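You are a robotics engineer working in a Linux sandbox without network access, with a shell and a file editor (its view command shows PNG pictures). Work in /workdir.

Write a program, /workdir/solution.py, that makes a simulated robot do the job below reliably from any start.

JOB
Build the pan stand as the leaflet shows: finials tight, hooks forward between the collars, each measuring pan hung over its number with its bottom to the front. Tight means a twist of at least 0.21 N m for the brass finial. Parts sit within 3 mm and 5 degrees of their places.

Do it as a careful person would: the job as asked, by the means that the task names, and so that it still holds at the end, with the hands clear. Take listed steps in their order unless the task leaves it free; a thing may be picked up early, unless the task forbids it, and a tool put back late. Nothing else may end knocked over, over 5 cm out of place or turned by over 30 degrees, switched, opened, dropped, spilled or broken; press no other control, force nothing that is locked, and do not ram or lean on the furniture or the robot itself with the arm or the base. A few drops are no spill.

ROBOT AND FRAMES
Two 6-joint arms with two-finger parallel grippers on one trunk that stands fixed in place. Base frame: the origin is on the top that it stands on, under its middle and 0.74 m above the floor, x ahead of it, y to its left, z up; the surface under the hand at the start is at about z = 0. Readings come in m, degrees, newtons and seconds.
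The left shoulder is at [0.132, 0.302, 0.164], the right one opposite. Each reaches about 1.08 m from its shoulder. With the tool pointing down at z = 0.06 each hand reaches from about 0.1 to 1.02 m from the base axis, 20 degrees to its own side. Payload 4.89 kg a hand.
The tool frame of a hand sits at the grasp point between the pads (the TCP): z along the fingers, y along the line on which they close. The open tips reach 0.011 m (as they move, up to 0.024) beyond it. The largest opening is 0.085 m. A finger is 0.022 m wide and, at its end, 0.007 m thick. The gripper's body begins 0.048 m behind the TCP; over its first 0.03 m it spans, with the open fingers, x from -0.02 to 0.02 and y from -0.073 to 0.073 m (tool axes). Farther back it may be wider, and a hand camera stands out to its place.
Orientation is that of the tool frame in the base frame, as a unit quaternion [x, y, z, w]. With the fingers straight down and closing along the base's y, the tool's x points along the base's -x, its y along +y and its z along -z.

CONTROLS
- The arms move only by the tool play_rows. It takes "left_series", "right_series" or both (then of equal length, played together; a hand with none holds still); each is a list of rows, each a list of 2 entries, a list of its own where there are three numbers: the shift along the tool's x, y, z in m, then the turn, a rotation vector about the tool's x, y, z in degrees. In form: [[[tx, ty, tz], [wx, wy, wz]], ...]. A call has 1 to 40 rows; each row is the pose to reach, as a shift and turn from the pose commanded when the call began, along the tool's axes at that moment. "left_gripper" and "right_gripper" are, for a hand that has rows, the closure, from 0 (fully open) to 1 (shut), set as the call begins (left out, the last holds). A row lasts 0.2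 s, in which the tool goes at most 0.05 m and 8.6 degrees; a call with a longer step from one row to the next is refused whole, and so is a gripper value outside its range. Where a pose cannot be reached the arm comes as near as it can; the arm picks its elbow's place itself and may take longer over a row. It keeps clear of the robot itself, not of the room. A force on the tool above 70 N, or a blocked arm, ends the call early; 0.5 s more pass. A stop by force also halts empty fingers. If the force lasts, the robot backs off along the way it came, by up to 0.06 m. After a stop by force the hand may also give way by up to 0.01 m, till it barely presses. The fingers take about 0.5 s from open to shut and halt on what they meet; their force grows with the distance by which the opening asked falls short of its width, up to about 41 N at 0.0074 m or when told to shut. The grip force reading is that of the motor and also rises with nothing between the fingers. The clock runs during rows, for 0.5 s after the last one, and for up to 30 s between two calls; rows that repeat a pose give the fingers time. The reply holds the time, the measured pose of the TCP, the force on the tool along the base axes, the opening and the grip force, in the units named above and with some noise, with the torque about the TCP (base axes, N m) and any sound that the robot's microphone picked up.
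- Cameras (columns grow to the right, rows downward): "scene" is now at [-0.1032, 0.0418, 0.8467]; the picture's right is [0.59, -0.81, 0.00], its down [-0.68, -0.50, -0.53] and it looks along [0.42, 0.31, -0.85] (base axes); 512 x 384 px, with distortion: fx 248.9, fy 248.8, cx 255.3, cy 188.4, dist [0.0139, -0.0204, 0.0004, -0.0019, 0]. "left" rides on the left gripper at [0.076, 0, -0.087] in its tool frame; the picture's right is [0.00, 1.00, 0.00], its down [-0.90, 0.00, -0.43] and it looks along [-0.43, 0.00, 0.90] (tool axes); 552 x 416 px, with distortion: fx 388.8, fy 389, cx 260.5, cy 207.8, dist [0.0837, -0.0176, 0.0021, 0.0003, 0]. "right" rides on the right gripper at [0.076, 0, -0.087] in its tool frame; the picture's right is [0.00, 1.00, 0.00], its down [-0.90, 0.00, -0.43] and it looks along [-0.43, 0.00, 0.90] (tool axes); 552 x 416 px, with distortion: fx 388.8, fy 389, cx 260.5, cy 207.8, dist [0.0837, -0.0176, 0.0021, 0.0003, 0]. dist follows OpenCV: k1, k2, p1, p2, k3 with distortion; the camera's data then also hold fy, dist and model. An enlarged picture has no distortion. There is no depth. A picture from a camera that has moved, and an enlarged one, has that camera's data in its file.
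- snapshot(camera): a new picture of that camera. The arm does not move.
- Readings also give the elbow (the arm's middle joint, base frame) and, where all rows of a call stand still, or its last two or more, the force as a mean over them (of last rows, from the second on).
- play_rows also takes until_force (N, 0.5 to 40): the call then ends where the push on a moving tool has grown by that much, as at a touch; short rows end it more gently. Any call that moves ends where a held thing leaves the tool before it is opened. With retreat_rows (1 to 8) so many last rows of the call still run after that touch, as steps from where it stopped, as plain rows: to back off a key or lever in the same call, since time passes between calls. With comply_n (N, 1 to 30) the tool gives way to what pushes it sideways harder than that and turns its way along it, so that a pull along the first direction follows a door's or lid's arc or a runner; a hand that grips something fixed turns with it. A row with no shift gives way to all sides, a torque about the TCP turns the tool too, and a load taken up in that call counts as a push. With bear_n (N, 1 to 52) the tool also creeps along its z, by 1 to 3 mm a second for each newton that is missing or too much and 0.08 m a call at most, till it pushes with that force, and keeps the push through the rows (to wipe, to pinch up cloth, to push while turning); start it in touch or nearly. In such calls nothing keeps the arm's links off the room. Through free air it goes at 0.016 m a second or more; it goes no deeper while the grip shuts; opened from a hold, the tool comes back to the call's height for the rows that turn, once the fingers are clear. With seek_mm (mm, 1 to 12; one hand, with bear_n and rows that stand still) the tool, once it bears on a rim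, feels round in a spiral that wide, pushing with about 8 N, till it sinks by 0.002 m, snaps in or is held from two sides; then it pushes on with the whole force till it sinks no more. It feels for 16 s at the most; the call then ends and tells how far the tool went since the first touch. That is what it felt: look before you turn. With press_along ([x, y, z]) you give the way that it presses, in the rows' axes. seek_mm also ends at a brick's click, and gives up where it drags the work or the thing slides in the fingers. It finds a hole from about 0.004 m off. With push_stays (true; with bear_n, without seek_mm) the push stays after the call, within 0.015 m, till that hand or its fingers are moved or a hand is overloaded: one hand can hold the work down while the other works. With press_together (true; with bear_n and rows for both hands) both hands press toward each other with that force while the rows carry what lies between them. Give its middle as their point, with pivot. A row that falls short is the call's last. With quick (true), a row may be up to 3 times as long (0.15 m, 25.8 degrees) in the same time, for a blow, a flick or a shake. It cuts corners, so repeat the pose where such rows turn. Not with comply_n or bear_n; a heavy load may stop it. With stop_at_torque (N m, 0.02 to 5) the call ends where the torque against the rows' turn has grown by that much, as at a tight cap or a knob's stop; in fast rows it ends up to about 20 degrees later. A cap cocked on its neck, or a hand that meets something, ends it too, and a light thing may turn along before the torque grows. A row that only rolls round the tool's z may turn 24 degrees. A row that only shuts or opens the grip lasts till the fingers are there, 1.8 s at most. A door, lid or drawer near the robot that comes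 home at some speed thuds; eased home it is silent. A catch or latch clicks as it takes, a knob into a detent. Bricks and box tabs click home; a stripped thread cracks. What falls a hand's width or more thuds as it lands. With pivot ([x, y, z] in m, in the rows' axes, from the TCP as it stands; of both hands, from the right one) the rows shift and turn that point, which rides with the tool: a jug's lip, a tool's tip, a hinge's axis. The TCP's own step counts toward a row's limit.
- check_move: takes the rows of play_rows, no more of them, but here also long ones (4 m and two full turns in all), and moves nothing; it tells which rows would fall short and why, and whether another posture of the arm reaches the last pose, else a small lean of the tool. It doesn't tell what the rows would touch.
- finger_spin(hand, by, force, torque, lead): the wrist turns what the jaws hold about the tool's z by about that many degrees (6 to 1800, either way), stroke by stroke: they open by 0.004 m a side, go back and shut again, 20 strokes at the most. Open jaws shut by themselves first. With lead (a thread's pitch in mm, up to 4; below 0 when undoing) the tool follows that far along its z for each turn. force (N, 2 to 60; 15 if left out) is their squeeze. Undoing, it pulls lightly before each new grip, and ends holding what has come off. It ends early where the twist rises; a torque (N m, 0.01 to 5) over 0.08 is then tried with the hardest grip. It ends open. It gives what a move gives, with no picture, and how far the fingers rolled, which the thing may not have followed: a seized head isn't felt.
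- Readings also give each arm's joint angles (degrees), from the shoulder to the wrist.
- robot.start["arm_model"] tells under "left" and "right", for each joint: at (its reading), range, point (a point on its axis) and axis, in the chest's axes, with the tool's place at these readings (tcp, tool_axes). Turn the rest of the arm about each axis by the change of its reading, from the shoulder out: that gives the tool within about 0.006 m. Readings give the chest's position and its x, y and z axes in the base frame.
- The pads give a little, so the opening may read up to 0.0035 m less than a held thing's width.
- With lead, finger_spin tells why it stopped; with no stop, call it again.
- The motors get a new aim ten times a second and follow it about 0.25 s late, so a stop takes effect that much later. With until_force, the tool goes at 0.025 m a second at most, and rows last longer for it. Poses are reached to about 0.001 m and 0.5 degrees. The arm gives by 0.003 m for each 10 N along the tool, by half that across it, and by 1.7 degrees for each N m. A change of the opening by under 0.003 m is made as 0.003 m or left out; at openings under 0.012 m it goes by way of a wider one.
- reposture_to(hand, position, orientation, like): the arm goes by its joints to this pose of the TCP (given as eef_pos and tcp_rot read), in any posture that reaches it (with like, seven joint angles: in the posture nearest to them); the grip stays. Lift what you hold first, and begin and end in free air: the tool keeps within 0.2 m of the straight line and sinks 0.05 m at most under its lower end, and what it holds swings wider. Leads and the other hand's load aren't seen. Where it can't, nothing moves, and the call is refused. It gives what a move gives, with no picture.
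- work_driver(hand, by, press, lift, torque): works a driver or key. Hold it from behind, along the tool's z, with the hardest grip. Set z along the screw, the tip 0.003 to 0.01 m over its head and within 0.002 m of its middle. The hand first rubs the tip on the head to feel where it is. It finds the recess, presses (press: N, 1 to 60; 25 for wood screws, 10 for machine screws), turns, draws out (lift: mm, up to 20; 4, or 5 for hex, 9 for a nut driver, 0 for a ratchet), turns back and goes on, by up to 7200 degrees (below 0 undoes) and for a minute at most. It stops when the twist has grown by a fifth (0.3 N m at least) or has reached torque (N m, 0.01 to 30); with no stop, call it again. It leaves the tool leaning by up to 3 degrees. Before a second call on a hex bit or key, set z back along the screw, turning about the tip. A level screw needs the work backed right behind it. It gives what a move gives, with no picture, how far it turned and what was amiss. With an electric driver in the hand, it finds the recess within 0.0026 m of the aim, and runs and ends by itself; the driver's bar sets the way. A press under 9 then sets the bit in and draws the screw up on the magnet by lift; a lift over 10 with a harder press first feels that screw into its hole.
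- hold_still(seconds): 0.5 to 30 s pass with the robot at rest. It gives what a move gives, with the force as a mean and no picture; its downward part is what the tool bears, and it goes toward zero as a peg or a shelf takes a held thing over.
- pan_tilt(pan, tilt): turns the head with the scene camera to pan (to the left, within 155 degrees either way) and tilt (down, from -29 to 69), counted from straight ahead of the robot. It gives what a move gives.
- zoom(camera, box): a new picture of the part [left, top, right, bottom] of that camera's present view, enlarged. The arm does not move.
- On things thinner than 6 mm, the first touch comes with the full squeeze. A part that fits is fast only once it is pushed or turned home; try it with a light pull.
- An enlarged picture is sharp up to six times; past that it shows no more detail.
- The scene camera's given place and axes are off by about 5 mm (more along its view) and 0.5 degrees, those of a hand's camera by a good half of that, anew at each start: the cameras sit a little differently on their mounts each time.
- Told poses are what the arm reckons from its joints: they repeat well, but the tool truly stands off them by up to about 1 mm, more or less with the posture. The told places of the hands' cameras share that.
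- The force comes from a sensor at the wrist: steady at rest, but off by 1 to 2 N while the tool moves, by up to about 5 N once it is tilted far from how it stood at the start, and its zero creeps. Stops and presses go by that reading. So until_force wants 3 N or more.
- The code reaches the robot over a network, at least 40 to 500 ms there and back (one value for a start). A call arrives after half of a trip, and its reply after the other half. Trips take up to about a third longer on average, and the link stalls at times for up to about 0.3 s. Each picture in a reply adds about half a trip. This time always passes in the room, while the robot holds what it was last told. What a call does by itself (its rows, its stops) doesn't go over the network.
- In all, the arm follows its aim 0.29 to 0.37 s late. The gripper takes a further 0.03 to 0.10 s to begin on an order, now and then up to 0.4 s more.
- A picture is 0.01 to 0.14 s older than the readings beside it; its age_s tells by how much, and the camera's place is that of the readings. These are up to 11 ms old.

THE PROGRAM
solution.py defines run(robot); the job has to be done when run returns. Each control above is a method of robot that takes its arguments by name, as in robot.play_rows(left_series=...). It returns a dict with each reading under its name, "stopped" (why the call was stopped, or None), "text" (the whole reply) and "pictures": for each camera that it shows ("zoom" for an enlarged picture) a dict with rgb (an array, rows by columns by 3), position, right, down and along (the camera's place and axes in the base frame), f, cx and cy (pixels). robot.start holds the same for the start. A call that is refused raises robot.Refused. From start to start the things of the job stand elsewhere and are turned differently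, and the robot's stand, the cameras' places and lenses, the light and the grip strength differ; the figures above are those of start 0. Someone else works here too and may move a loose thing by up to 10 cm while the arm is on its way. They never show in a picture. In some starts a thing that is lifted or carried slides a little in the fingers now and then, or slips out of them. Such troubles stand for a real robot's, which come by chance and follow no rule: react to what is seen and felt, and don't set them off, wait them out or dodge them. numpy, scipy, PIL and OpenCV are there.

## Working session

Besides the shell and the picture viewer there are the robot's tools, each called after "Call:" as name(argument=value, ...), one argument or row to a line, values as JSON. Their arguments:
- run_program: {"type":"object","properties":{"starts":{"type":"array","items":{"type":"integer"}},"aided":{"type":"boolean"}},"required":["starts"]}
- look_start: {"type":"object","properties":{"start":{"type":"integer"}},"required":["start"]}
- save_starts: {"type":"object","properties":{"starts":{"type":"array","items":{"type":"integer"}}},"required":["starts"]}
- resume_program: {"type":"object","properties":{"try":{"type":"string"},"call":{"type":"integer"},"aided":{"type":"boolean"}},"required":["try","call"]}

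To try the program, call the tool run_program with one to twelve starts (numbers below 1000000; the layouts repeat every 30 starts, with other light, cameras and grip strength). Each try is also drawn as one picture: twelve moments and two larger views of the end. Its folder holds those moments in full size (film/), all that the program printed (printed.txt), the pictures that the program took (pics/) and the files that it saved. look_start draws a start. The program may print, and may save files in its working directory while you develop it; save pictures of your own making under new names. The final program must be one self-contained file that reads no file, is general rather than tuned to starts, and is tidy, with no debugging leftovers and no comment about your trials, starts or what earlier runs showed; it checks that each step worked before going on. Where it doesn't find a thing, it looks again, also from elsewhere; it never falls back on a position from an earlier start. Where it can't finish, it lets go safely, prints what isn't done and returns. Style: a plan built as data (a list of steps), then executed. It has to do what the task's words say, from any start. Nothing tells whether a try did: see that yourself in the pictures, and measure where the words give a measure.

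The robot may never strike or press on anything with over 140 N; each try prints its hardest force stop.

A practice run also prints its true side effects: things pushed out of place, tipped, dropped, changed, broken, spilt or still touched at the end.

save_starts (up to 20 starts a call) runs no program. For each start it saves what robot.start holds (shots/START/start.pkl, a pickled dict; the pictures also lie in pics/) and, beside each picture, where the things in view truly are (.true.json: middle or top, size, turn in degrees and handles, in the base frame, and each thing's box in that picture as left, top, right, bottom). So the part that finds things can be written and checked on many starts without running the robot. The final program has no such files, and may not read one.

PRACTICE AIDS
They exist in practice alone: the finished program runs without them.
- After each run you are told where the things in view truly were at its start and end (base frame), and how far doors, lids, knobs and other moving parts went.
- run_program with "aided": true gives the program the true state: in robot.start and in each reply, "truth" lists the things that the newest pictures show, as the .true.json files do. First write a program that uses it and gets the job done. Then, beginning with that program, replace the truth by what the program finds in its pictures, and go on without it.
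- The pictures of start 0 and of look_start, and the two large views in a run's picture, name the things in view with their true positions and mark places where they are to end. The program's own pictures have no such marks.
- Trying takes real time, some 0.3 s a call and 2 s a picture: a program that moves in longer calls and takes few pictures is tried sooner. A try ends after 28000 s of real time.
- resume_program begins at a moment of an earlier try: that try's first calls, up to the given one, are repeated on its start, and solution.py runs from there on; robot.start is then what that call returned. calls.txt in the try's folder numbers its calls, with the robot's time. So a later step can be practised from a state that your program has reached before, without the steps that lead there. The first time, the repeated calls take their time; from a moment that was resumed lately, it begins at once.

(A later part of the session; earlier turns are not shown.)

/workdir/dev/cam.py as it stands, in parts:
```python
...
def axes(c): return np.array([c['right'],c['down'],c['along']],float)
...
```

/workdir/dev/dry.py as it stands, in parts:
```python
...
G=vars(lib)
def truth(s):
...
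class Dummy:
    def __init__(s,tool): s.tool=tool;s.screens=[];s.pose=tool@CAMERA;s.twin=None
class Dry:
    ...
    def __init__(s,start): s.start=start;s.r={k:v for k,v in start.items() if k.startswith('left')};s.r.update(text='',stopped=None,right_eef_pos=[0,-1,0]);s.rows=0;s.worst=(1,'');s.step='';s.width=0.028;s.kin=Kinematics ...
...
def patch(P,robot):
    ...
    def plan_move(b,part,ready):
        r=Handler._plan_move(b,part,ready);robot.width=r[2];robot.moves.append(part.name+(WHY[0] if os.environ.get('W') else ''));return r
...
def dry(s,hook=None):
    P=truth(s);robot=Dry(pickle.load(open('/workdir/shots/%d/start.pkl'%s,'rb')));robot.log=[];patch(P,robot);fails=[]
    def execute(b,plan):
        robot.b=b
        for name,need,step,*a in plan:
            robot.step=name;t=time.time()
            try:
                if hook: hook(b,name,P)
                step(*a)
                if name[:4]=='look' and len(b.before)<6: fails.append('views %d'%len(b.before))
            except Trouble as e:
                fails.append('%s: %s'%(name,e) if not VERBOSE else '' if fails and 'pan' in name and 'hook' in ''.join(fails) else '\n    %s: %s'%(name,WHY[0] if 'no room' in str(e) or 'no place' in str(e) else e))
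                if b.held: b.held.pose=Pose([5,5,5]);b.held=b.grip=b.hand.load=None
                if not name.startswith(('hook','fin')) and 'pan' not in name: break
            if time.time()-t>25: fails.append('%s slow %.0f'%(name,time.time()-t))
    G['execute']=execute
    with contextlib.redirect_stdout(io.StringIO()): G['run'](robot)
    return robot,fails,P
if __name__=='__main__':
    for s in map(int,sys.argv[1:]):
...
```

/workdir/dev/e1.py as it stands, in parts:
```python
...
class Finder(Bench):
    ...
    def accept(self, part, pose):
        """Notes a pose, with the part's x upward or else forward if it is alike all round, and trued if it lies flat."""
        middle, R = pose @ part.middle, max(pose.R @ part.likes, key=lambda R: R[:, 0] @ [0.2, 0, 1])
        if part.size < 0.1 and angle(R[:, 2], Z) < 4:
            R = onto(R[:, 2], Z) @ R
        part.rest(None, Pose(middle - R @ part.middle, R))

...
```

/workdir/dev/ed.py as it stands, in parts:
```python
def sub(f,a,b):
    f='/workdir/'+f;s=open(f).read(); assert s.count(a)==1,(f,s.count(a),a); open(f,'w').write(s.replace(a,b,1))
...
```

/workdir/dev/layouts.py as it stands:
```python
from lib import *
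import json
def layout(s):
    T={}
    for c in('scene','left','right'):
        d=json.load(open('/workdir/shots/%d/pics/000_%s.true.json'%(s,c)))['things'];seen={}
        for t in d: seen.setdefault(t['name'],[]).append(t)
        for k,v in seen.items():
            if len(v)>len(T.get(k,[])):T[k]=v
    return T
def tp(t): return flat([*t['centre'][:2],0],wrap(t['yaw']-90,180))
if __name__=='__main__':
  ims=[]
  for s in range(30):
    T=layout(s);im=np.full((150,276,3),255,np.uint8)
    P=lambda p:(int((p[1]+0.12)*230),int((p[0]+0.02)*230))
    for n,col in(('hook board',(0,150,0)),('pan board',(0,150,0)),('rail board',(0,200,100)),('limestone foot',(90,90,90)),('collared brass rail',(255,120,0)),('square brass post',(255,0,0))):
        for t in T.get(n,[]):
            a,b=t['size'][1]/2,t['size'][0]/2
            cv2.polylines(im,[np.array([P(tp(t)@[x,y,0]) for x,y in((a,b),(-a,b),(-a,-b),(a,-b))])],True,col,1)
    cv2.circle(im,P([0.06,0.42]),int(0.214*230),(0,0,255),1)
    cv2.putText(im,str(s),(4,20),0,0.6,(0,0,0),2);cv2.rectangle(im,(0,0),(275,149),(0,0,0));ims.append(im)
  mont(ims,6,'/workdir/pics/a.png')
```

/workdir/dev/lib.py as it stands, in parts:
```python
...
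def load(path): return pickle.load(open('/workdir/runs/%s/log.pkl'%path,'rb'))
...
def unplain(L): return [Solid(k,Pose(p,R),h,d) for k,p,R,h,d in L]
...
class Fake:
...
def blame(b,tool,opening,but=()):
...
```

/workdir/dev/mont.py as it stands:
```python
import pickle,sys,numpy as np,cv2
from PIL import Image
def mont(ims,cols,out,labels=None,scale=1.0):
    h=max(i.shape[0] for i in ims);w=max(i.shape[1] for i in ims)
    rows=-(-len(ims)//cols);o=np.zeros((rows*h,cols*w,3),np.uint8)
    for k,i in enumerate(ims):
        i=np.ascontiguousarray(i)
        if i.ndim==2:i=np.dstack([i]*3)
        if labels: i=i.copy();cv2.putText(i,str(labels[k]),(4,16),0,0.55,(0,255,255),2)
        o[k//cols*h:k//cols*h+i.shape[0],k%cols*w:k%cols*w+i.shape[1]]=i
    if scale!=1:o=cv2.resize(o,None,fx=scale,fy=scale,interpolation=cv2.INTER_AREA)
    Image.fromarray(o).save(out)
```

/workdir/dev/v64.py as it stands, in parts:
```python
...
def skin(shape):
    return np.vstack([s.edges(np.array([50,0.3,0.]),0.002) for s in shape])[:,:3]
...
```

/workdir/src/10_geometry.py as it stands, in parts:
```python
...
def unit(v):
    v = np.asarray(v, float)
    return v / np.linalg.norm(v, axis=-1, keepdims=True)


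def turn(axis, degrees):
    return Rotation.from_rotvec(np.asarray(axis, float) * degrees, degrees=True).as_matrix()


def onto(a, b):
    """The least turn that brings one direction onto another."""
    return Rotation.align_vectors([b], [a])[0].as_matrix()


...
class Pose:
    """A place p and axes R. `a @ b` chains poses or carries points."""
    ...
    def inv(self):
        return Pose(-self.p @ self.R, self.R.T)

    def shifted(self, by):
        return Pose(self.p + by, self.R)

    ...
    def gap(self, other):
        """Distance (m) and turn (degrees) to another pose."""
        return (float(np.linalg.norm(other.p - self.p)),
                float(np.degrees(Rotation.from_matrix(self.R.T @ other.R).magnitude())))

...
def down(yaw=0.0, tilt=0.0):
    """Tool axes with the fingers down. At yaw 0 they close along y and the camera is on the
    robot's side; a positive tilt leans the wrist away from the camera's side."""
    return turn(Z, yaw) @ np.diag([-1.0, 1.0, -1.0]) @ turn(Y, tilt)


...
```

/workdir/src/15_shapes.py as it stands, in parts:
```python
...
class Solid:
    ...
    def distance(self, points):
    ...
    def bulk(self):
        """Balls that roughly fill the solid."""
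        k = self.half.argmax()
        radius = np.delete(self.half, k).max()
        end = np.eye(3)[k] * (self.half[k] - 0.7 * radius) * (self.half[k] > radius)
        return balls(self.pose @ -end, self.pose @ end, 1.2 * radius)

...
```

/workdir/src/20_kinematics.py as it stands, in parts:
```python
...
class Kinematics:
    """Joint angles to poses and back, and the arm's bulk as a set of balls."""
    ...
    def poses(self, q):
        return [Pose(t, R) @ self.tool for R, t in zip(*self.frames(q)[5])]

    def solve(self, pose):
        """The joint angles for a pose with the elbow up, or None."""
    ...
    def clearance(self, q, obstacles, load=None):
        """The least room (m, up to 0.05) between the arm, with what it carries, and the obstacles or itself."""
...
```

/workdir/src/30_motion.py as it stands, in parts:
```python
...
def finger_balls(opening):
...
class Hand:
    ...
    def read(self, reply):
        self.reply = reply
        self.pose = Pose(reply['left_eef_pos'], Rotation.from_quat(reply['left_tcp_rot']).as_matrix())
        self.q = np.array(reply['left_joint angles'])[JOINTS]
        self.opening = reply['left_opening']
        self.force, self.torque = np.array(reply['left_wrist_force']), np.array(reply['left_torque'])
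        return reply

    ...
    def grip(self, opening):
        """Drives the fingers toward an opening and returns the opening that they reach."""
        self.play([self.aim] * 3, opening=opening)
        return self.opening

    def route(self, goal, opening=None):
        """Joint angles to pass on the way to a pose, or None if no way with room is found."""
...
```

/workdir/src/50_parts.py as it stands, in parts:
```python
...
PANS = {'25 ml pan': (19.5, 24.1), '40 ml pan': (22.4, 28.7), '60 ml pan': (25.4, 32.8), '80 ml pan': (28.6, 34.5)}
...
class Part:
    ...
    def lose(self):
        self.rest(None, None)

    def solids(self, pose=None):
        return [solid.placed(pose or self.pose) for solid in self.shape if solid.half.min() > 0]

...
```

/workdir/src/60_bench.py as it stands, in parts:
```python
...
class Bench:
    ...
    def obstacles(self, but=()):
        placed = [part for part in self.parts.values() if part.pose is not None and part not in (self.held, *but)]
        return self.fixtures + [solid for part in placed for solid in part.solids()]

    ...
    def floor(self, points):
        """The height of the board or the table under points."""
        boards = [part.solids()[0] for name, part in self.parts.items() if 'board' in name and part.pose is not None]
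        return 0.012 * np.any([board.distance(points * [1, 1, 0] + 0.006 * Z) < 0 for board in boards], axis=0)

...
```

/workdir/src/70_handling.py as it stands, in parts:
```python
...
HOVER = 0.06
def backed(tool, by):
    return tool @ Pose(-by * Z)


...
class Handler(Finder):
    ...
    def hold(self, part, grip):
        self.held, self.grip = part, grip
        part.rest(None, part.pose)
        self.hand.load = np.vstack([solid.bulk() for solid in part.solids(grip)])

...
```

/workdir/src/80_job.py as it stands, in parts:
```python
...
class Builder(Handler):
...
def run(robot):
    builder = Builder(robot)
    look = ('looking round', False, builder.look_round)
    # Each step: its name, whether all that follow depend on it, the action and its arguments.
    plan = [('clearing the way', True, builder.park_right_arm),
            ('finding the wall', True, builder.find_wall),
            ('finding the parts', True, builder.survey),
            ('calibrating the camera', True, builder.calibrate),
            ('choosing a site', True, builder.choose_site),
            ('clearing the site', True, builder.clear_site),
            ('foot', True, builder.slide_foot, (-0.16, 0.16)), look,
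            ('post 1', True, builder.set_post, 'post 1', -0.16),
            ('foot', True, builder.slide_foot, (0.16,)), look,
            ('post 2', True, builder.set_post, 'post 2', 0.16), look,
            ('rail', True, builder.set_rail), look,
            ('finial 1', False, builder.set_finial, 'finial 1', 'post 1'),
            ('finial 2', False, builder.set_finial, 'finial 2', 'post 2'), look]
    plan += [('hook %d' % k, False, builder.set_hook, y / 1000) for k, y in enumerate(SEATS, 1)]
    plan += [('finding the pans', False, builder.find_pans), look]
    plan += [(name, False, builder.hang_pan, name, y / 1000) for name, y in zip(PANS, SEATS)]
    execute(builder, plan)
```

```bash
cd /workdir/dev; cat > fall.py <<'EOF'
"""Dry run in which each step starts with its part fallen somewhere under its way."""
from dry import *
import copy
COM={'fini':[0,0,12],'hook':[3,0,-9],'post':[0,0,102],'rail':[0,0,0]}
def stable(part,dice):
    com=np.array(COM.get(part.name[:4]) or [9,0,-0.55*PANS[part.name][1]])/1000
    P=part.skin-com;d=unit(dice.normal(size=3));step=0.2
    h=lambda d:(P@d).max()
    while step>0.002:
        c=[unit(d+step*dice.normal(size=3)) for _ in range(40)];e=min(c,key=h)
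        if h(e)<h(d)-1e-7: d=e
        else: step*=0.7
    return onto(d,-Z)
def scatter(b,part,a,goal,dice,noise=0.04):
    for _ in range(500):
        R=turn(Z,dice.uniform(0,360))@stable(part,dice)
        p=a+(goal-a)*min(dice.uniform(0,1.2),1)+noise*dice.normal(size=3)
        pose=Pose([*p[:2],0],R)@Pose(-part.middle);skin=pose@part.skin
        if skin[:,0].max()>b.wall+0.8: continue
        pose=pose.shifted(-skin[:,2].min()*Z);skin=pose@part.skin
        on=b.foot.solids()[0].distance(skin*[1,1,0]+0.01*Z)<0
        f=np.where(on,0.0215,b.floor(skin));low=skin[:,2]<0.003
        if np.ptp(f[low])>0 or f.max()>f[low].max(): continue
        pose=pose.shifted(f.max()*Z)
        if min(s.distance(pose@part.skin).min() for s in b.obstacles([part]))>-0.0005: return pose
_lean=G['leaning'];LAST=[None]
def leaning(part,place,grip,most): LAST[0]=place;return _lean(part,place,grip,most)
G['leaning']=leaning
def trial(s,kinds,seed,reps):
    P=truth(s);robot=Dry(pickle.load(open('/workdir/shots/%d/start.pkl'%s,'rb')));robot.log=[];patch(P,robot);dice=np.random.default_rng(seed);out=[]
    def locate(b,part,hint=None):
        b.accept(part,LAST[0] if hint is not None else robot.last[part.name])
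    Finder.locate=locate
    def execute(b,plan):
        robot.b=b
        for name,need,step,*a in plan:
            robot.step=name
            if name[:4]=='look' : continue
            pname=name if name in b.parts else None
            if name[:4]=='hook': pname=[h for h in b.hooks if h.base is not b.rail][0].name
            if pname and name!='foot' and any(k in name for k in kinds):
                for _ in range(reps):
                    keep={n:(p.base,p.local) for n,p in b.parts.items()};hand=dict(vars(b.hand));r=dict(robot.r)
                    part=b.parts[pname];y={'post 1':-.16,'post 2':.16,'finial 1':-.16,'finial 2':.16,'rail':0}.get(name)
                    if y is None: y=a[-1]
                    pose=scatter(b,part,part.pose.p,b.foot.pose@[0.03,y,0],dice)
                    if pose is None: continue
                    robot.last[pname]=pose;part.origin=part.pose;part.lose();robot.moves=[];robot.worst=(1,'');t=time.time();res='ok'
                    try: step(*a)
                    except Trouble as e: res=str(e)
                    rel=b.foot.pose.inv()@(pose@part.middle)
                    out.append('%d %-9s up %s rel %s x-wall %.2f: %s moves %d worst %.0f %s %.0fs'%(s,name,np.round(pose.R[2],1),np.round(rel*1000),(pose@part.middle)[0]-b.wall,res,len(robot.moves),robot.worst[0]*1000,robot.worst[1][len(name):][:60],time.time()-t))
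                    if res!='ok': pickle.dump(dict(s=s,name=name,part=pname,pose=(pose.p,pose.R),now=part.pose and (part.pose.p,part.pose.R),parts={n:(p.pose.p,p.pose.R) for n,p in b.parts.items() if p.pose is not None},fixtures=[(f.kind,f.pose.p,f.pose.R,f.half,f.drawn) for f in b.fixtures],wall=b.wall),open('/tmp/fall_%d_%d_%d.pkl'%(s,seed,len(out)),'wb'));out[-1]+=' #%d'%len(out)
                    for n,p in b.parts.items(): p.base,p.local=keep[n]
                    vars(b.hand).update(hand);robot.r=r;b.held=b.grip=None;b.blocked=[]
            step(*a)
    G['execute']=execute
    with contextlib.redirect_stdout(io.StringIO()): G['run'](robot)
    return out
if __name__=='__main__':
    for s in map(int,sys.argv[3:]): print('\n'.join(trial(s,sys.argv[1].split(','),s,int(sys.argv[2]))),flush=True)
EOF
export OMP_NUM_THREADS=1; (timeout 560 python3 -W ignore fall.py post,rail,fin,hook,pan 1 0 10 > /tmp/f1.txt 2>&1 & timeout 560 python3 -W ignore fall.py post,rail,fin,hook,pan 1 25 2 > /tmp/f2.txt 2>&1; wait); cat /tmp/f1.txt /tmp/f2.txt | cut -c1-190
```

```text
0 post 1    up [-1.  0. -0.] rel [ -19. -291.   20.] x-wall 0.57: no free way to [ 456.9 -164.4   58.8] mm [ 146.59    0.   -179.99] deg moves 1 worst 17  13s #1
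0 post 2    up [-0.  1. -0.] rel [ 95. -29.  20.] x-wall 0.68: ok moves 1 worst 16  22s
0 rail      up [ 1.  0. -0.] rel [37. -7. 30.] x-wall 0.62: ok moves 1 worst 10  2s
0 finial 1  up [ 0.8  0.1 -0.6] rel [ 112. -157.   22.] x-wall 0.70: ok moves 2 worst 12  10s
0 finial 2  up [ 0.8  0.1 -0.6] rel [-28. 209.  10.] x-wall 0.56: ok moves 2 worst 14  10s
0 hook 1    up [-0.  1.  0.] rel [  12. -247.   19.] x-wall 0.60: there is no room to take the hook 1 moves 0 worst 1000  17s #6
0 hook 2    up [ 0. -1.  0.] rel [ 45. -46.  28.] x-wall 0.63: ok moves 1 worst 10  3s
0 hook 3    up [0. 1. 0.] rel [-23. -26.  28.] x-wall 0.56: there is no room to take the hook 1 moves 0 worst 1000  51s #8
0 hook 4    up [-0.  1.  0.] rel [  21. -134.   28.] x-wall 0.61: ok moves 4 worst 5  reach/rearrange/line hook 4 5 14s
0 25 ml pan up [-0.1  1.  -0. ] rel [-6. 23. 37.] x-wall 0.58: ok moves 1 worst 13  5s
0 40 ml pan up [ 0. -0.  1.] rel [ 19. -46.  35.] x-wall 0.60: ok moves 1 worst 9  7s
0 60 ml pan up [-0.2  1.  -0. ] rel [-28.  56.  41.] x-wall 0.56: no free way to [428.4 -99.9  79.2] mm [-180.    -59.02  180.  ] deg moves 1 worst 13  9s #12
0 80 ml pan up [-0.2  1.   0. ] rel [ 85. 303.  34.] x-wall 0.67: ok moves 1 worst 12  4s
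10 post 1    up [ 0. -1. -0.] rel [   5. -237.   20.] x-wall 0.61: no free way to [ 358.9 -106.4   58.8] mm [  2.42  -0.   180.  ] deg moves 1 worst 17  14s #1
10 post 2    up [ 0. -1. -0.] rel [ -16. -234.   20.] x-wall 0.58: no free way to [ 355.9 -105.    58.8] mm [   0.     -0.01 -180.  ] deg moves 1 worst 14  4s #2
10 rail      up [1. 0. 0.] rel [35. -2. 30.] x-wall 0.62: ok moves 1 worst 9  2s
10 finial 1  up [ 0.8 -0.1 -0.6] rel [ 101. -421.   22.] x-wall 0.72: ok moves 2 worst 15  11s
10 finial 2  up [ 0.8 -0.1 -0.6] rel [  34. -202.   10.] x-wall 0.63: there is no room to take the finial 2 moves 0 worst 44  35s #5
10 hook 1    up [ 0. -1.  0.] rel [  16. -323.   19.] x-wall 0.62: ok moves 4 worst 11  21s
10 hook 2    up [-0.  0. -1.] rel [12. 17. 46.] x-wall 0.59: ok moves 2 worst 9  8s
10 hook 3    up [ 0.8 -0.   0.6] rel [  10. -297.   23.] x-wall 0.62: ok moves 2 worst 19  9s
10 hook 4    up [0. 1. 0.] rel [-25. -68.  28.] x-wall 0.56: there is no room to take the hook 1 moves 0 worst 1000  9s #9
10 25 ml pan up [-0.1  1.  -0. ] rel [-7. 19. 37.] x-wall 0.57: ok moves 1 worst -4  reach/rearrange/line hook 2 -4, self 13 12s
10 40 ml pan up [-0.  0. -1.] rel [ 19. -17.  35.] x-wall 0.60: ok moves 2 worst 4  reach/rearrange/line hook 2 4 15s
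10 60 ml pan up [ 0.  0. -1.] rel [-29. 108.  38.] x-wall 0.54: ok moves 2 worst 11  14s
10 80 ml pan up [-0.  0. -1.] rel [ 68. 231.  29.] x-wall 0.63: ok moves 2 worst 12  21s
25 post 1    up [ 1. -0. -0.] rel [ -38. -247.   20.] x-wall 0.57: no free way to [ 361.1 -107.7   58.8] mm [-176.82    0.   -179.98] deg moves 1 worst 16  12s #1
25 post 2    up [-1. -0. -0.] rel [ -43. -337.   20.] x-wall 0.57: no free way to [ 350.9 -108.    66.8] mm [   0.     -0.01 -180.  ] deg moves 1 worst 30  12s #2
25 rail      up [0. 0. 1.] rel [10. 13. 30.] x-wall 0.59: no free way to [439.4 364.1  75.8] mm [  93.    0. -180.] deg moves 1 worst 26  2s #3
25 finial 1  up [-0.8  0.1 -0.6] rel [  58. -347.   22.] x-wall 0.67: ok moves 2 worst 14  11s
25 finial 2  up [ 1.  -0.2 -0. ] rel [ 3. 63. 34.] x-wall 0.58: ok moves 2 worst 9  8s
25 hook 1    up [-0.  0. -1.] rel [ 31. -79.  46.] x-wall 0.62: the fingers did not get round the hook 1 moves 7 worst 11  23s #6
25 hook 2    up [-0. -1.  0.] rel [  15. -283.   19.] x-wall 0.62: the fingers did not get round the hook 1 moves 7 worst 9  29s #7
25 hook 3    up [0. 1. 0.] rel [-36. -24.  28.] x-wall 0.55: ok moves 1 worst 13  5s
25 hook 4    up [ 1. -0. -0.] rel [ -36. -347.   34.] x-wall 0.58: ok moves 3 worst 10  20s
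25 25 ml pan up [ 0. -0.  1.] rel [-12.  92.  33.] x-wall 0.56: ok moves 1 worst -11  reach/rearrange/line hook 2 -11, self 10 6s
25 40 ml pan up [ 0. -0.  1.] rel [129. 349.  26.] x-wall 0.68: ok moves 0 worst 17  1s
25 60 ml pan up [-0.2 -1.  -0. ] rel [ -9. 280.  31.] x-wall 0.55: ok moves 1 worst 12  5s
25 80 ml pan up [-0.  0. -1.] rel [146. 250.  29.] x-wall 0.71: ok moves 1 worst 9  13s
2 post 1    up [-1.  0.  0.] rel [-169. -274.    8.] x-wall 0.44: no free way to [463.9 -54.5  61.4] mm [ 92.68 -11.   179.97] deg moves 1 worst 12  15s #1
2 post 2    up [-0. -1. -0.] rel [ -5. -35.  30.] x-wall 0.57: ok moves 1 worst 11  2s
2 rail      up [ 0.  0. -1.] rel [185. -38.   9.] x-wall 0.76: ok moves 1 worst 8  3s
2 finial 1  up [-0.8 -0.1 -0.6] rel [  42. -145.   31.] x-wall 0.63: ok moves 2 worst 10  12s
2 finial 2  up [ 0.8 -0.1 -0.6] rel [74. -1. 10.] x-wall 0.64: ok moves 2 worst 15  34s
2 hook 1    up [1. 0. 0.] rel [  76. -405.   34.] x-wall 0.71: no free way to [386.   93.3 104. ] mm [-90. -90.   0.] deg moves 2 worst 16  5s #6
2 hook 2    up [-0. -1.  0.] rel [  40. -152.   28.] x-wall 0.63: no free way to [386.   93.3 104. ] mm [-90. -90.   0.] deg moves 2 worst 15  6s #7
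2 hook 3    up [ 1. -0.  0.] rel [  50. -445.   34.] x-wall 0.69: no free way to [386.   93.3 104. ] mm [-90. -90.   0.] deg moves 2 worst 13  5s #8
2 hook 4    up [-0.8 -0.  -0.5] rel [13. 45. 32.] x-wall 0.57: no free way to [386.   93.3 104. ] mm [-90. -90.   0.] deg moves 2 worst 9  5s #9
2 25 ml pan up [-0.1 -1.   0. ] rel [ 16. -23.  37.] x-wall 0.59: ok moves 1 worst 10  4s
2 40 ml pan up [-0. -0. -1.] rel [-40.  47.  35.] x-wall 0.52: ok moves 2 worst -3  reach/rearrange/go hook 2 -3, hook 1 20 11s
2 60 ml pan up [-0.2  1.  -0. ] rel [ -7. 298.  31.] x-wall 0.51: ok moves 1 worst 14  5s
2 80 ml pan up [ 0. -0. -1.] rel [194. 298.  29.] x-wall 0.71: ok moves 1 worst 9  15s
```

```bash
cd /workdir/dev; cat ../src/20_kinematics.py; sed -n 1,60p ../src/15_shapes.py
```

```text
# ---------------------------------------------------------------- the left arm's model

CAMERA = Pose([0.076, 0, -0.087], np.array([[0, 1, 0], [-0.9026, 0, -0.4305], [-0.4305, 0, 0.9026]]).T)
JOINTS = [0, 1, 3, 4, 5, 6]


class Kinematics:
    """Joint angles to poses and back, and the arm's bulk as a set of balls."""

    def __init__(self, start):
        model, chest = start['arm_model']['left'], np.array(start['chest position'])
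        self.at = np.array(model['at'])[JOINTS]
        self.limits = np.array(model['range'])[JOINTS]
        self.points = np.array(model['point'])[JOINTS] + chest
        self.axes = unit(np.array(model['axis'])[JOINTS])
        axes = Rotation.from_matrix(np.array(model['tool_axes']).T).as_matrix()
        self.tool = Pose(np.array(model['tcp']) + chest, axes)
        base, shoulder, elbow, wrist, knuckle, flange = self.points
        side = -self.axes[1]
        self.offset = (knuckle - base) @ side
        upper, fore = (v - side * (v @ side) for v in (elbow - shoulder, wrist - elbow))
        self.upper, self.fore = np.linalg.norm(upper), np.linalg.norm(fore)
        self.link = abs((flange - knuckle) @ self.axes[4])
        self.hand = (self.tool.p - knuckle) @ axes[:, 2]
        centre = self.tool.p - self.hand * axes[:, 2]
        links = [(0, balls(base - 0.12 * Z, base + 0.02 * Z, 0.066)),
                 (1, balls(shoulder - 0.08 * side, shoulder + 0.018 * side, 0.064)),
                 (1, balls(shoulder, shoulder + upper, 0.05)),
                 (2, balls(elbow + 0.01 * side, elbow + 0.14 * side, 0.062)),
                 (2, balls(elbow, wrist, 0.044)),
                 (2, balls(wrist, wrist, 0.066)),
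                 (3, balls(wrist - 0.028 * side, wrist + 0.128 * side, 0.047)),
                 (4, balls(knuckle - 0.25 * (centre - knuckle), centre, 0.046)),
                 (4, balls(centre - 0.02 * axes[:, 2], centre + 0.09 * axes[:, 2], 0.045))]
        self.link_of = np.concatenate([np.full(len(b), k) for k, b in links])
        self.arm = np.vstack([b for _, b in links])
        self.palm = np.vstack([balls([0, 0, -0.14], [0, 0, -0.085], 0.04),
                               balls([0, -0.053, -0.066], [0, 0.053, -0.066], 0.022),
                               balls([0.04, 0, -0.13], [0.076, 0, -0.1], 0.014),
                               balls([0.081, -0.008, -0.098], [0.081, 0.008, -0.098], 0.026)])

    def frames(self, q):
        """For rows of joint angles, how each link is turned and shifted from the model's stance."""
        q = np.radians(np.atleast_2d(q) - self.at)
        R, t, out = np.tile(np.eye(3), (len(q), 1, 1)), np.zeros((len(q), 3)), []
        for k in range(6):
            r = Rotation.from_rotvec(q[:, k, None] * self.axes[k]).as_matrix()
            t = t + np.einsum('nij,nj->ni', R, self.points[k] - r @ self.points[k])
            R = R @ r
            out.append((R, t))
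        return out

    def poses(self, q):
        return [Pose(t, R) @ self.tool for R, t in zip(*self.frames(q)[5])]

    def solve(self, pose):
        """The joint angles for a pose with the elbow up, or None."""
        base, z = self.points[0], pose.R[:, 2]
        centre = pose.p - self.hand * z - base
        far = np.hypot(*centre[:2])
        if far < self.offset + 0.03:
            return None
        heading = np.arctan2(centre[1], centre[0]) + np.arcsin(self.offset / far)
        out = np.array([np.cos(heading), np.sin(heading), 0])
        left = np.cross(Z, out)
        link = unit(np.cross(z, left))
        wrist = centre - self.link * link
        reach = np.hypot(wrist @ out, wrist[2])
        bend = (reach ** 2 - self.upper ** 2 - self.fore ** 2) / (2 * self.upper * self.fore)
        if abs(bend) > 0.97:
            return None
        elbow = np.arccos(bend)
        lift = np.arctan2(wrist @ out, wrist[2]) - np.arctan2(self.fore * np.sin(elbow), self.upper + self.fore * bend)
        q = np.degrees([-heading, lift, elbow, lift + elbow + np.arctan2(link[2], link @ out),
                        np.arccos(-z @ left), np.arctan2(-link @ pose.R[:, 1], -link @ pose.R[:, 0])])
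        inside = np.all(q > self.limits[:, 0] + 4) and np.all(q < self.limits[:, 1] - 4)
        return q if inside and 15 < q[4] < 165 else None

    def clearance(self, q, obstacles, load=None):
        """The least room (m, up to 0.05) between the arm, with what it carries, and the obstacles or itself."""
        frames = self.frames(q)
        hand = self.palm if load is None else np.vstack([self.palm, load])
        model = np.vstack([self.arm, np.c_[self.tool @ hand[:, :3], hand[:, 3]]])
        link_of = np.r_[self.link_of, np.full(len(hand), 5)]
        at = np.concatenate([np.einsum('nij,mj->nmi', R, model[link_of == k, :3]) + t[:, None]
                             for k, (R, t) in enumerate(frames)], axis=1)
        radius, room = model[:, 3], np.full(len(at), 0.05)
        middle = at.mean(0)
        sweep = np.linalg.norm(at - middle, axis=-1).max(0) + radius + 0.05
        for solid in obstacles:
            near = (link_of > 0) & (solid.distance(middle) < sweep)
            if near.any():
                room = np.minimum(room, (solid.distance(at[:, near]) - radius[near]).min(1))
        for a, b in ((link_of <= 1, link_of >= 3), (link_of == 2, link_of == 5)):
            apart = np.linalg.norm(at[:, a, None] - at[:, None, b], axis=-1) - radius[a, None] - radius[b]
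            room = np.minimum(room, apart.min((1, 2)))
        return room



# ---------------------------------------------------------------- shapes and their edges

def stroke(corners, step):
    """Points along a run of corners, each with the run's direction there."""
    rows = []
    for a, b in zip(corners, corners[1:]):
        a, b = np.asarray(a, float), np.asarray(b, float)
        count = int(np.clip(np.linalg.norm(b - a) / step, 1, 200))
        rows.append(np.c_[a + np.outer((np.arange(count) + 0.5) / count, b - a), np.tile(unit(b - a), (count, 1))])
    return np.vstack(rows)


def hoop(centre, radius, step, u=X, v=Y):
    a = np.linspace(0, 2 * np.pi, int(np.clip(2 * np.pi * radius / step, 8, 90)), endpoint=False)[:, None]
    return np.c_[centre + radius * (np.cos(a) * u + np.sin(a) * v), np.cos(a) * v - np.sin(a) * u]


def slab_span(start, way, half):
    """From where to where rays run between the planes at -half and +half."""
    way = np.where(np.abs(way) < 1e-12, 1e-12, way)
    a, b = (-half - start) / way, (half - start) / way
    return np.minimum(a, b), np.maximum(a, b)


def round_span(start, way, radius):
    """From where to where rays run within a radius of the origin."""
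    aa = np.maximum((way ** 2).sum(1), 1e-18)
    middle = -(start * way).sum(1) / aa
    inside = radius ** 2 - ((start + middle[:, None] * way) ** 2).sum(1)
    half = np.where(inside > 0, np.sqrt(np.abs(inside) / aa), -1)
    return middle - half, middle + half


class Solid:
    """A box, rod (round its z) or ball in a part's frame. Flat ones are marks that hide nothing."""

    def __init__(self, kind, pose, half, drawn=True):
        self.kind, self.pose, self.half, self.drawn = kind, pose, np.array(half, float), drawn

    def edges(self, eye, step):
        (a, b, h), eye = self.half, self.pose.inv() @ eye
        levels = {-h, h}
        if self.kind == 'box':
            corners = [(a, b), (-a, b), (-a, -b), (a, -b), (a, b)]
            rows = [stroke([(*c, z) for c in corners], step) for z in levels]
            rows += [stroke([(*c, -h), (*c, h)], step) for c in corners[:4] if h]
        elif self.kind == 'rod':
            rows = [hoop(z * Z, a, step) for z in levels if 2 * a > min(step * 3, h)]
            far = np.hypot(*eye[:2])
            if not h and abs(eye[2]) < 0.35 * far:
                rows = []
            if h and far > a:
                for side in (-1, 1):
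                    rim = turn(Z, side * np.degrees(np.arccos(a / far))) @ [*eye[:2] * a / far, 0]
                    rows.append(stroke([rim - h * Z, rim + h * Z], step))
        else:
            share = a / np.linalg.norm(eye)
            u = unit(np.cross(eye, [0.6, 0.8, 0.01]))
```

```bash
cd /workdir/dev; sed -n 60,120p ../src/15_shapes.py; grep -n "def \|^[A-Z]" ../src/10_geometry.py
```

```text
            u = unit(np.cross(eye, [0.6, 0.8, 0.01]))
            rows = [hoop(eye * share ** 2, a * np.sqrt(1 - share ** 2), step, u, np.cross(unit(eye), u))]
        rows = np.vstack(rows + [np.zeros((0, 6))])
        return np.c_[self.pose @ rows[:, :3], rows[:, 3:] @ self.pose.R.T]

    def hides(self, points, eye):
        half = self.half - 0.00005
        if half[2] <= 0:
            return np.zeros(len(points), bool)
        start = self.pose.inv() @ points
        way = self.pose.inv() @ eye - start
        near, far = slab_span(start, way, half)
        if self.kind != 'box':
            count = 2 if self.kind == 'rod' else 3
            near[:, 0], far[:, 0] = near[:, 1], far[:, 1] = round_span(start[:, :count], way[:, :count], half[0])
        return np.maximum(near.max(1), 0) < np.minimum(far.min(1), 1)

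    def distance(self, points):
        local = np.abs((points - self.pose.p) @ self.pose.R)
        out = local - self.half
        if self.kind == 'ball':
            return np.linalg.norm(local, axis=-1) - self.half[0]
        if self.kind == 'rod':
            out = np.stack([np.hypot(local[..., 0], local[..., 1]) - self.half[0], out[..., 2]], -1)
        return np.linalg.norm(np.maximum(out, 0), axis=-1) + np.minimum(out.max(-1), 0)

    def bulk(self):
        """Balls that roughly fill the solid."""
        k = self.half.argmax()
        radius = np.delete(self.half, k).max()
        end = np.eye(3)[k] * (self.half[k] - 0.7 * radius) * (self.half[k] > radius)
        return balls(self.pose @ -end, self.pose @ end, 1.2 * radius)

    def placed(self, pose):
        return Solid(self.kind, pose @ self.pose, self.half, self.drawn)


def block(low, high, drawn=True):
    """A box between two corners, given in mm."""
    low, high = np.array(low) / 1000, np.array(high) / 1000
    return Solid('box', Pose((low + high) / 2), np.abs(high - low) / 2, drawn)


def rod(a, b, radius, axis=Z, drawn=True):
    """A round bar from a to b in mm, or a circle about an axis if they are the same."""
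    a, b = np.array(a) / 1000, np.array(b) / 1000
    length = np.linalg.norm(b - a)
    return Solid('rod', Pose((a + b) / 2, onto(Z, b - a if length else axis)), [radius / 1000, radius / 1000, length / 2], drawn)


def ball(centre, radius):
    return Solid('ball', Pose(np.array(centre) / 1000), [radius / 1000] * 3)


def outline(shape, eye, step):
    """The edge points of a shape that an eye in its frame sees: place, direction, number of the solid."""
    rows = np.vstack([np.insert(solid.edges(eye, step), 6, k, axis=1) for k, solid in enumerate(shape) if solid.drawn])
    return rows[~np.any([solid.hides(rows[:, :3], eye) for solid in shape], axis=0)]
8:X, Y, Z = np.eye(3)
21:def unit(v):
26:def turn(axis, degrees):
30:def onto(a, b):
35:def angle(a, b):
39:def wrap(degrees, period=360):
46:    def __init__(self, p=(0, 0, 0), R=None):
50:    def __matmul__(self, other):
55:    def inv(self):
58:    def shifted(self, by):
61:    def turned(self, axis, degrees, about=None):
66:    def nudged(self, by):
70:    def toward(self, other, share):
74:    def levelled(self, z=0.0):
77:    def gap(self, other):
83:    def yaw(self):
87:    def __repr__(self):
92:def flat(p, yaw=0.0):
96:def down(yaw=0.0, tilt=0.0):
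102:def balls(a, b, radius):
```

```bash
cd /workdir/dev; cat > case.py <<'EOF'
from layouts import *
import lib
def case(f):
    S=pickle.load(open(f if '/' in f else '/tmp/fall_%s.pkl'%f,'rb'));r=Fake();r.start=pickle.load(open('/workdir/shots/%d/start.pkl'%S['s'],'rb'));b=Builder(r)
    for n,p in S['parts'].items(): b.parts[n].pose=Pose(*p)
    b.fixtures=unplain(S['fixtures']);b.wall=S['wall'];part=b.parts[S['part']];b.accept(part,Pose(*S['pose']))
    t=Pose([0.5,0.3,0.3],down(0));b.hand.q=b.hand.kin.solve(t);b.hand.pose=b.hand.aim=t
    return b,part,S
EOF
cat > t.py <<'EOF'
from case import *
for c in ('10_10_2','25_25_3','0_0_12'):
    b,part,S=case(c);tool,grip,width,op,pose,place=b.plan_move(part,lambda p:True)
    b.hold(part,grip);b.hand.opening=width
    print(c,'tool',tool,'to',pose@grip.inv(), 'board',b.parts['hook board'].pose)
    for T in (tool,tool.shifted(0.035*Z),pose.shifted(0.035*Z)@grip.inv()):
        q=b.hand.kin.solve(T);print('  ',q,b.hand.kin.clearance(q,b.obstacles(),np.vstack([finger_balls(width),b.hand.load])),blame(b,T,width,[part]))
    b.hand.pose=tool.shifted(0.035*Z);b.hand.q=b.hand.kin.solve(b.hand.pose);print(b.hand.route(T))
b,part,S=case('2_2_6');print(b.parts['hook board'].pose,b.wall)
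EOF
python3 -W ignore t.py 2>&1 | cut -c1-220
```

```text
Traceback (most recent call last):
  File "/workdir/dev/t.py", line 3, in <module>
    b,part,S=case(c);tool,grip,width,op,pose,place=b.plan_move(part,lambda p:True)
                                                   ~~~~~~~~~~~^^^^^^^^^^^^^^^^^^^^
  File "/workdir/src/70_handling.py", line 173, in plan_move
    raise Trouble('there is no room to take the %s' % part.name)
lib.Trouble: there is no room to take the post 2
```

```bash
cd /workdir/dev; cat > t.py <<'EOF'
from case import *
for c in ('10_10_2','25_25_3','0_0_12'):
    b,part,S=case(c);b.hand.route=lambda *a,**k:True
    tool,grip,width,op,pose,place=b.plan_move(part,lambda p:True);del b.hand.route
    print(c,'tool',tool,'to',pose@grip.inv(), 'board',b.parts['hook board'].pose,b.hand.route(backed(tool,HOVER),op) is not None)
    b.hold(part,grip);b.hand.opening=width
    for T in (tool,tool.shifted(0.035*Z),pose.shifted(0.035*Z)@grip.inv()):
        q=b.hand.kin.solve(T);print('  ',q,b.hand.kin.clearance(q,b.obstacles(),np.vstack([finger_balls(width),b.hand.load])),blame(b,T,width,[part]))
    b.hand.pose=tool.shifted(0.035*Z);b.hand.q=b.hand.kin.solve(b.hand.pose);print(b.hand.route(T))
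b,part,S=case('2_2_6');print(b.parts['hook board'].pose,b.wall,b.hand.kin.limits)
EOF
python3 -W ignore t.py 2>&1 | cut -c1-220
```

```text
10_10_2 tool [323.6 182.9  35.8] mm [ -4.22  -0.   179.97] deg to [ 358.9 -105.    23.8] mm [   0.     -0.01 -180.  ] deg board [385.  85.   0.] mm [0. 0. 0.] deg False
   [  19.743   -1.4    143.923  142.53    89.973 -164.477] [-0.001] f hook board 8, post 1 12
   [  19.743   -7.207  141.319  134.12    89.973 -164.477] [-0.006] post 1 12
   [  47.531   25.661  103.267  128.931   90.004 -132.469] [0.034] 
None
25_25_3 tool [337.  501.6  46. ] mm [-96.48   0.   179.99] deg to [439.4 364.1  40.8] mm [  93.    0. -180.] deg board [348.  82.   0.] mm [-1.  0.  0.] deg True
   [-44.051 -15.361 152.137 136.769  90.008  39.464] [-0.002] f foot 11
   [-44.051 -21.741 148.683 126.936  90.008  39.464] [0.007] 
   [-12.069  -3.298 136.909 133.61   89.995 -99.069] [0.034] 
None
0_0_12 tool [338.  493.2  58.8] mm [-179.22   11.    178.93] deg to [ 430.  -102.9   33.4] mm [ 160.    -59.02 -180.  ] deg board [398.  63.   0.] mm [1. 0. 0.] deg False
   [-50.046 -26.47  158.43  140.     82.395 -48.629] [-0.005] rail 12, hook 1 13
   [-50.046 -33.468 154.348 128.92   82.395 -48.629] [0.011] rail 11, hook 1 11
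   [37.017 61.527 41.586 45.239 75.469  8.953] [0.026] 
None
[386. 184.   0.] mm [0. 0. 0.] deg -0.22599999999999998 [[-170.  170.]
 [ -95.  112.]
 [   2.  164.]
 [ -66.  273.]
 [-170.  170.]
 [-175.  175.]]
```

```bash
cd /workdir/dev; cp -r ../src src_bak4; cat ed.py; cat > /tmp/e.py <<'EOF'
from ed import *
sub('20_kinematics',"""the left arm's model""","""the arms' model""")
sub('20_kinematics','''    def __init__(self, start):
        model, chest = start['arm_model']['left'], np.array(start['chest position'])
''','''    def __init__(self, start, name):
        model, chest = start['arm_model'][name], np.array(start['chest position'])
        self.mirror = np.array([1, 1 if name == 'left' else -1, 1])
''')
sub('20_kinematics',"side = -self.axes[1]","side = -self.mirror[1] * self.axes[1]")
sub('20_kinematics','''        base, z = self.points[0], pose.R[:, 2]
        centre = pose.p - self.hand * z - base
''','''        x, y, z = np.outer(self.mirror, self.mirror) * pose.R.T
        centre = self.mirror * (pose.p - self.points[0]) - self.hand * z
''')
sub('20_kinematics',"np.arctan2(-link @ pose.R[:, 1], -link @ pose.R[:, 0])","np.arctan2(-link @ y, -link @ x)")
sub('20_kinematics','''    def clearance(self, q, obstacles, load=None):
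        """The least room (m, up to 0.05) between the arm, with what it carries, and the obstacles or itself."""
        frames = self.frames(q)
        hand = self.palm if load is None else np.vstack([self.palm, load])
        model = np.vstack([self.arm, np.c_[self.tool @ hand[:, :3], hand[:, 3]]])
        link_of = np.r_[self.link_of, np.full(len(hand), 5)]
        at = np.concatenate([np.einsum('nij,mj->nmi', R, model[link_of == k, :3]) + t[:, None]
                             for k, (R, t) in enumerate(frames)], axis=1)
        radius, room = model[:, 3], np.full(len(at), 0.05)
        middle = at.mean(0)
''','''    def bulk(self, q, load=None):
        """For rows of joint angles, the centres of the balls of the arm and its load; their radii; their links."""
        hand = self.palm if load is None else np.vstack([self.palm, load])
        model = np.vstack([self.arm, np.c_[self.tool @ hand[:, :3], hand[:, 3]]])
        link_of = np.r_[self.link_of, np.full(len(hand), 5)]
        at = [np.einsum('nij,mj->nmi', R, model[link_of == k, :3]) + t[:, None] for k, (R, t) in enumerate(self.frames(q))]
        return np.concatenate(at, axis=1), model[:, 3], link_of

    def clearance(self, q, obstacles, load=None):
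        """The least room (m, up to 0.05) between the arm, with what it carries, and the obstacles or itself."""
        at, radius, link_of = self.bulk(q, load)
        room, middle = np.full(len(at), 0.05), at.mean(0)
''')
EOF
PYTHONPATH=. python3 /tmp/e.py; cat > t.py <<'EOF'
from layouts import *
S=pickle.load(open('/workdir/shots/0/start.pkl','rb'))
for n in('left','right'):
    k=Kinematics(S,n);P=Pose(S[n+'_eef_pos'],Rotation.from_quat(S[n+'_tcp_rot']).as_matrix());print(k.solve(P),S[n+'_joint angles'],k.offset,k.limits.tolist(),k.points[0],len(k.arm))
    T=Pose([0.3,0.3,0.05],down(30,-25)@turn(X,10));print(k.poses(k.solve(T))[0].gap(T))
EOF
python3 t.py
```

```text
def sub(f,a,b):
    f='/workdir/'+f;s=open(f).read(); assert s.count(a)==1,(f,s.count(a),a); open(f,'w').write(s.replace(a,b,1))
def between(f,a,b,new):
    f='/workdir/'+f;s=open(f).read();i=s.index(a);j=len(s) if b is None else s.index(b,i+1);open(f,'w').write(s[:i]+new+s[j:])Traceback (most recent call last):
  File "/tmp/e.py", line 2, in <module>
    sub('20_kinematics',"""the left arm's model""","""the arms' model""")
    ~~~^^^^^^^^^^^^^^^^^^^^^^^^^^^^^^^^^^^^^^^^^^^^^^^^^^^^^^^^^^^^^^^^^^
  File "/workdir/dev/ed.py", line 2, in sub
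    f='/workdir/'+f;s=open(f).read(); assert s.count(a)==1,(f,s.count(a),a); open(f,'w').write(s.replace(a,b,1))
                      ~~~~^^^
FileNotFoundError: [Errno 2] No such file or directory: '/workdir/20_kinematics'
Traceback (most recent call last):
  File "/workdir/dev/t.py", line 4, in <module>
    k=Kinematics(S,n);P=Pose(S[n+'_eef_pos'],Rotation.from_quat(S[n+'_tcp_rot']).as_matrix());print(k.solve(P),S[n+'_joint angles'],k.offset,k.limits.tolist(),k.points[0],len(k.arm))
TypeError: Kinematics.__init__() takes 2 positional arguments but 3 were given
```

```bash
cd /workdir/dev; cat > ed.py <<'EOF'
import os
def path(f): return '/workdir/'+f if '/' in f else '/workdir/src/%s.py'%f
def sub(f,a,b):
    f=path(f);s=open(f).read(); assert s.count(a)==1,(f,s.count(a),a); open(f,'w').write(s.replace(a,b,1))
def between(f,a,b,new):
    f=path(f);s=open(f).read();i=s.index(a);j=len(s) if b is None else s.index(b,i+1);open(f,'w').write(s[:i]+new+s[j:])
EOF
PYTHONPATH=. python3 /tmp/e.py; python3 t.py
```

```text
[-31.448 -14.804 113.03   98.226  90.    -31.562] [-31.5, -14.8, 0.0, 113.0, 98.2, 90.0, -31.5] 0.13402774433951328 [[-170.0, 170.0], [-95.0, 112.0], [2.0, 164.0], [-66.0, 273.0], [-170.0, 170.0], [-175.0, 175.0]] [0.06  0.42  0.164] 59Traceback (most recent call last):
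  File "/workdir/dev/t.py", line 5, in <module>
    T=Pose([0.3,0.3,0.05],down(30,-25)@turn(X,10));print(k.poses(k.solve(T))[0].gap(T))
                                                         ~~~~~~~^^^^^^^^^^^^
  File "/workdir/src/20_kinematics.py", line 56, in poses
    return [Pose(t, R) @ self.tool for R, t in zip(*self.frames(q)[5])]
                                                    ~~~~~~~~~~~^^^
  File "/workdir/src/20_kinematics.py", line 46, in frames
    q = np.radians(np.atleast_2d(q) - self.at)
                   ~~~~~~~~~~~~~~~~~^~~~~~~~~
TypeError: unsupported operand type(s) for -: 'NoneType' and 'float'
```

```bash
cd /workdir/dev; sed -i 's/T=Pose(\[0.3,0.3,0.05\],down(30,-25)/T=Pose([0.4,0.2,0.05],down(30,-25)/' t.py; python3 t.py; sed -n 92,105p ../src/10_geometry.py
```

```text
[-31.448 -14.804 113.03   98.226  90.    -31.562] [-31.5, -14.8, 0.0, 113.0, 98.2, 90.0, -31.5] 0.13402774433951328 [[-170.0, 170.0], [-95.0, 112.0], [2.0, 164.0], [-66.0, 273.0], [-170.0, 170.0], [-175.0, 175.0]] [0.06  0.42  0.164] 59
(2.5885396166649023e-05, 0.005009256326423769)
[39.836 20.326 67.454 87.779 90.    39.836] [39.8, 20.4, 0.0, 67.3, 87.7, 90.0, 39.8] 0.13403036727023465 [[-170.0, 170.0], [-95.0, 112.0], [2.0, 164.0], [-66.0, 273.0], [-170.0, 170.0], [-175.0, 175.0]] [ 0.06  -0.42   0.164] 59
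(7.69287824560008e-05, 0.010584759071406904)
def flat(p, yaw=0.0):
    return Pose(p, turn(Z, yaw))


def down(yaw=0.0, tilt=0.0):
    """Tool axes with the fingers down. At yaw 0 they close along y and the camera is on the
    robot's side; a positive tilt leans the wrist away from the camera's side."""
    return turn(Z, yaw) @ np.diag([-1.0, 1.0, -1.0]) @ turn(Y, tilt)


def balls(a, b, radius):
    """A rod from a to b as rows of x, y, z, radius."""
    count = int(np.linalg.norm(np.subtract(b, a)) / (0.7 * radius)) + 2
    return np.c_[np.linspace(a, b, count), np.full(count, radius)]
```

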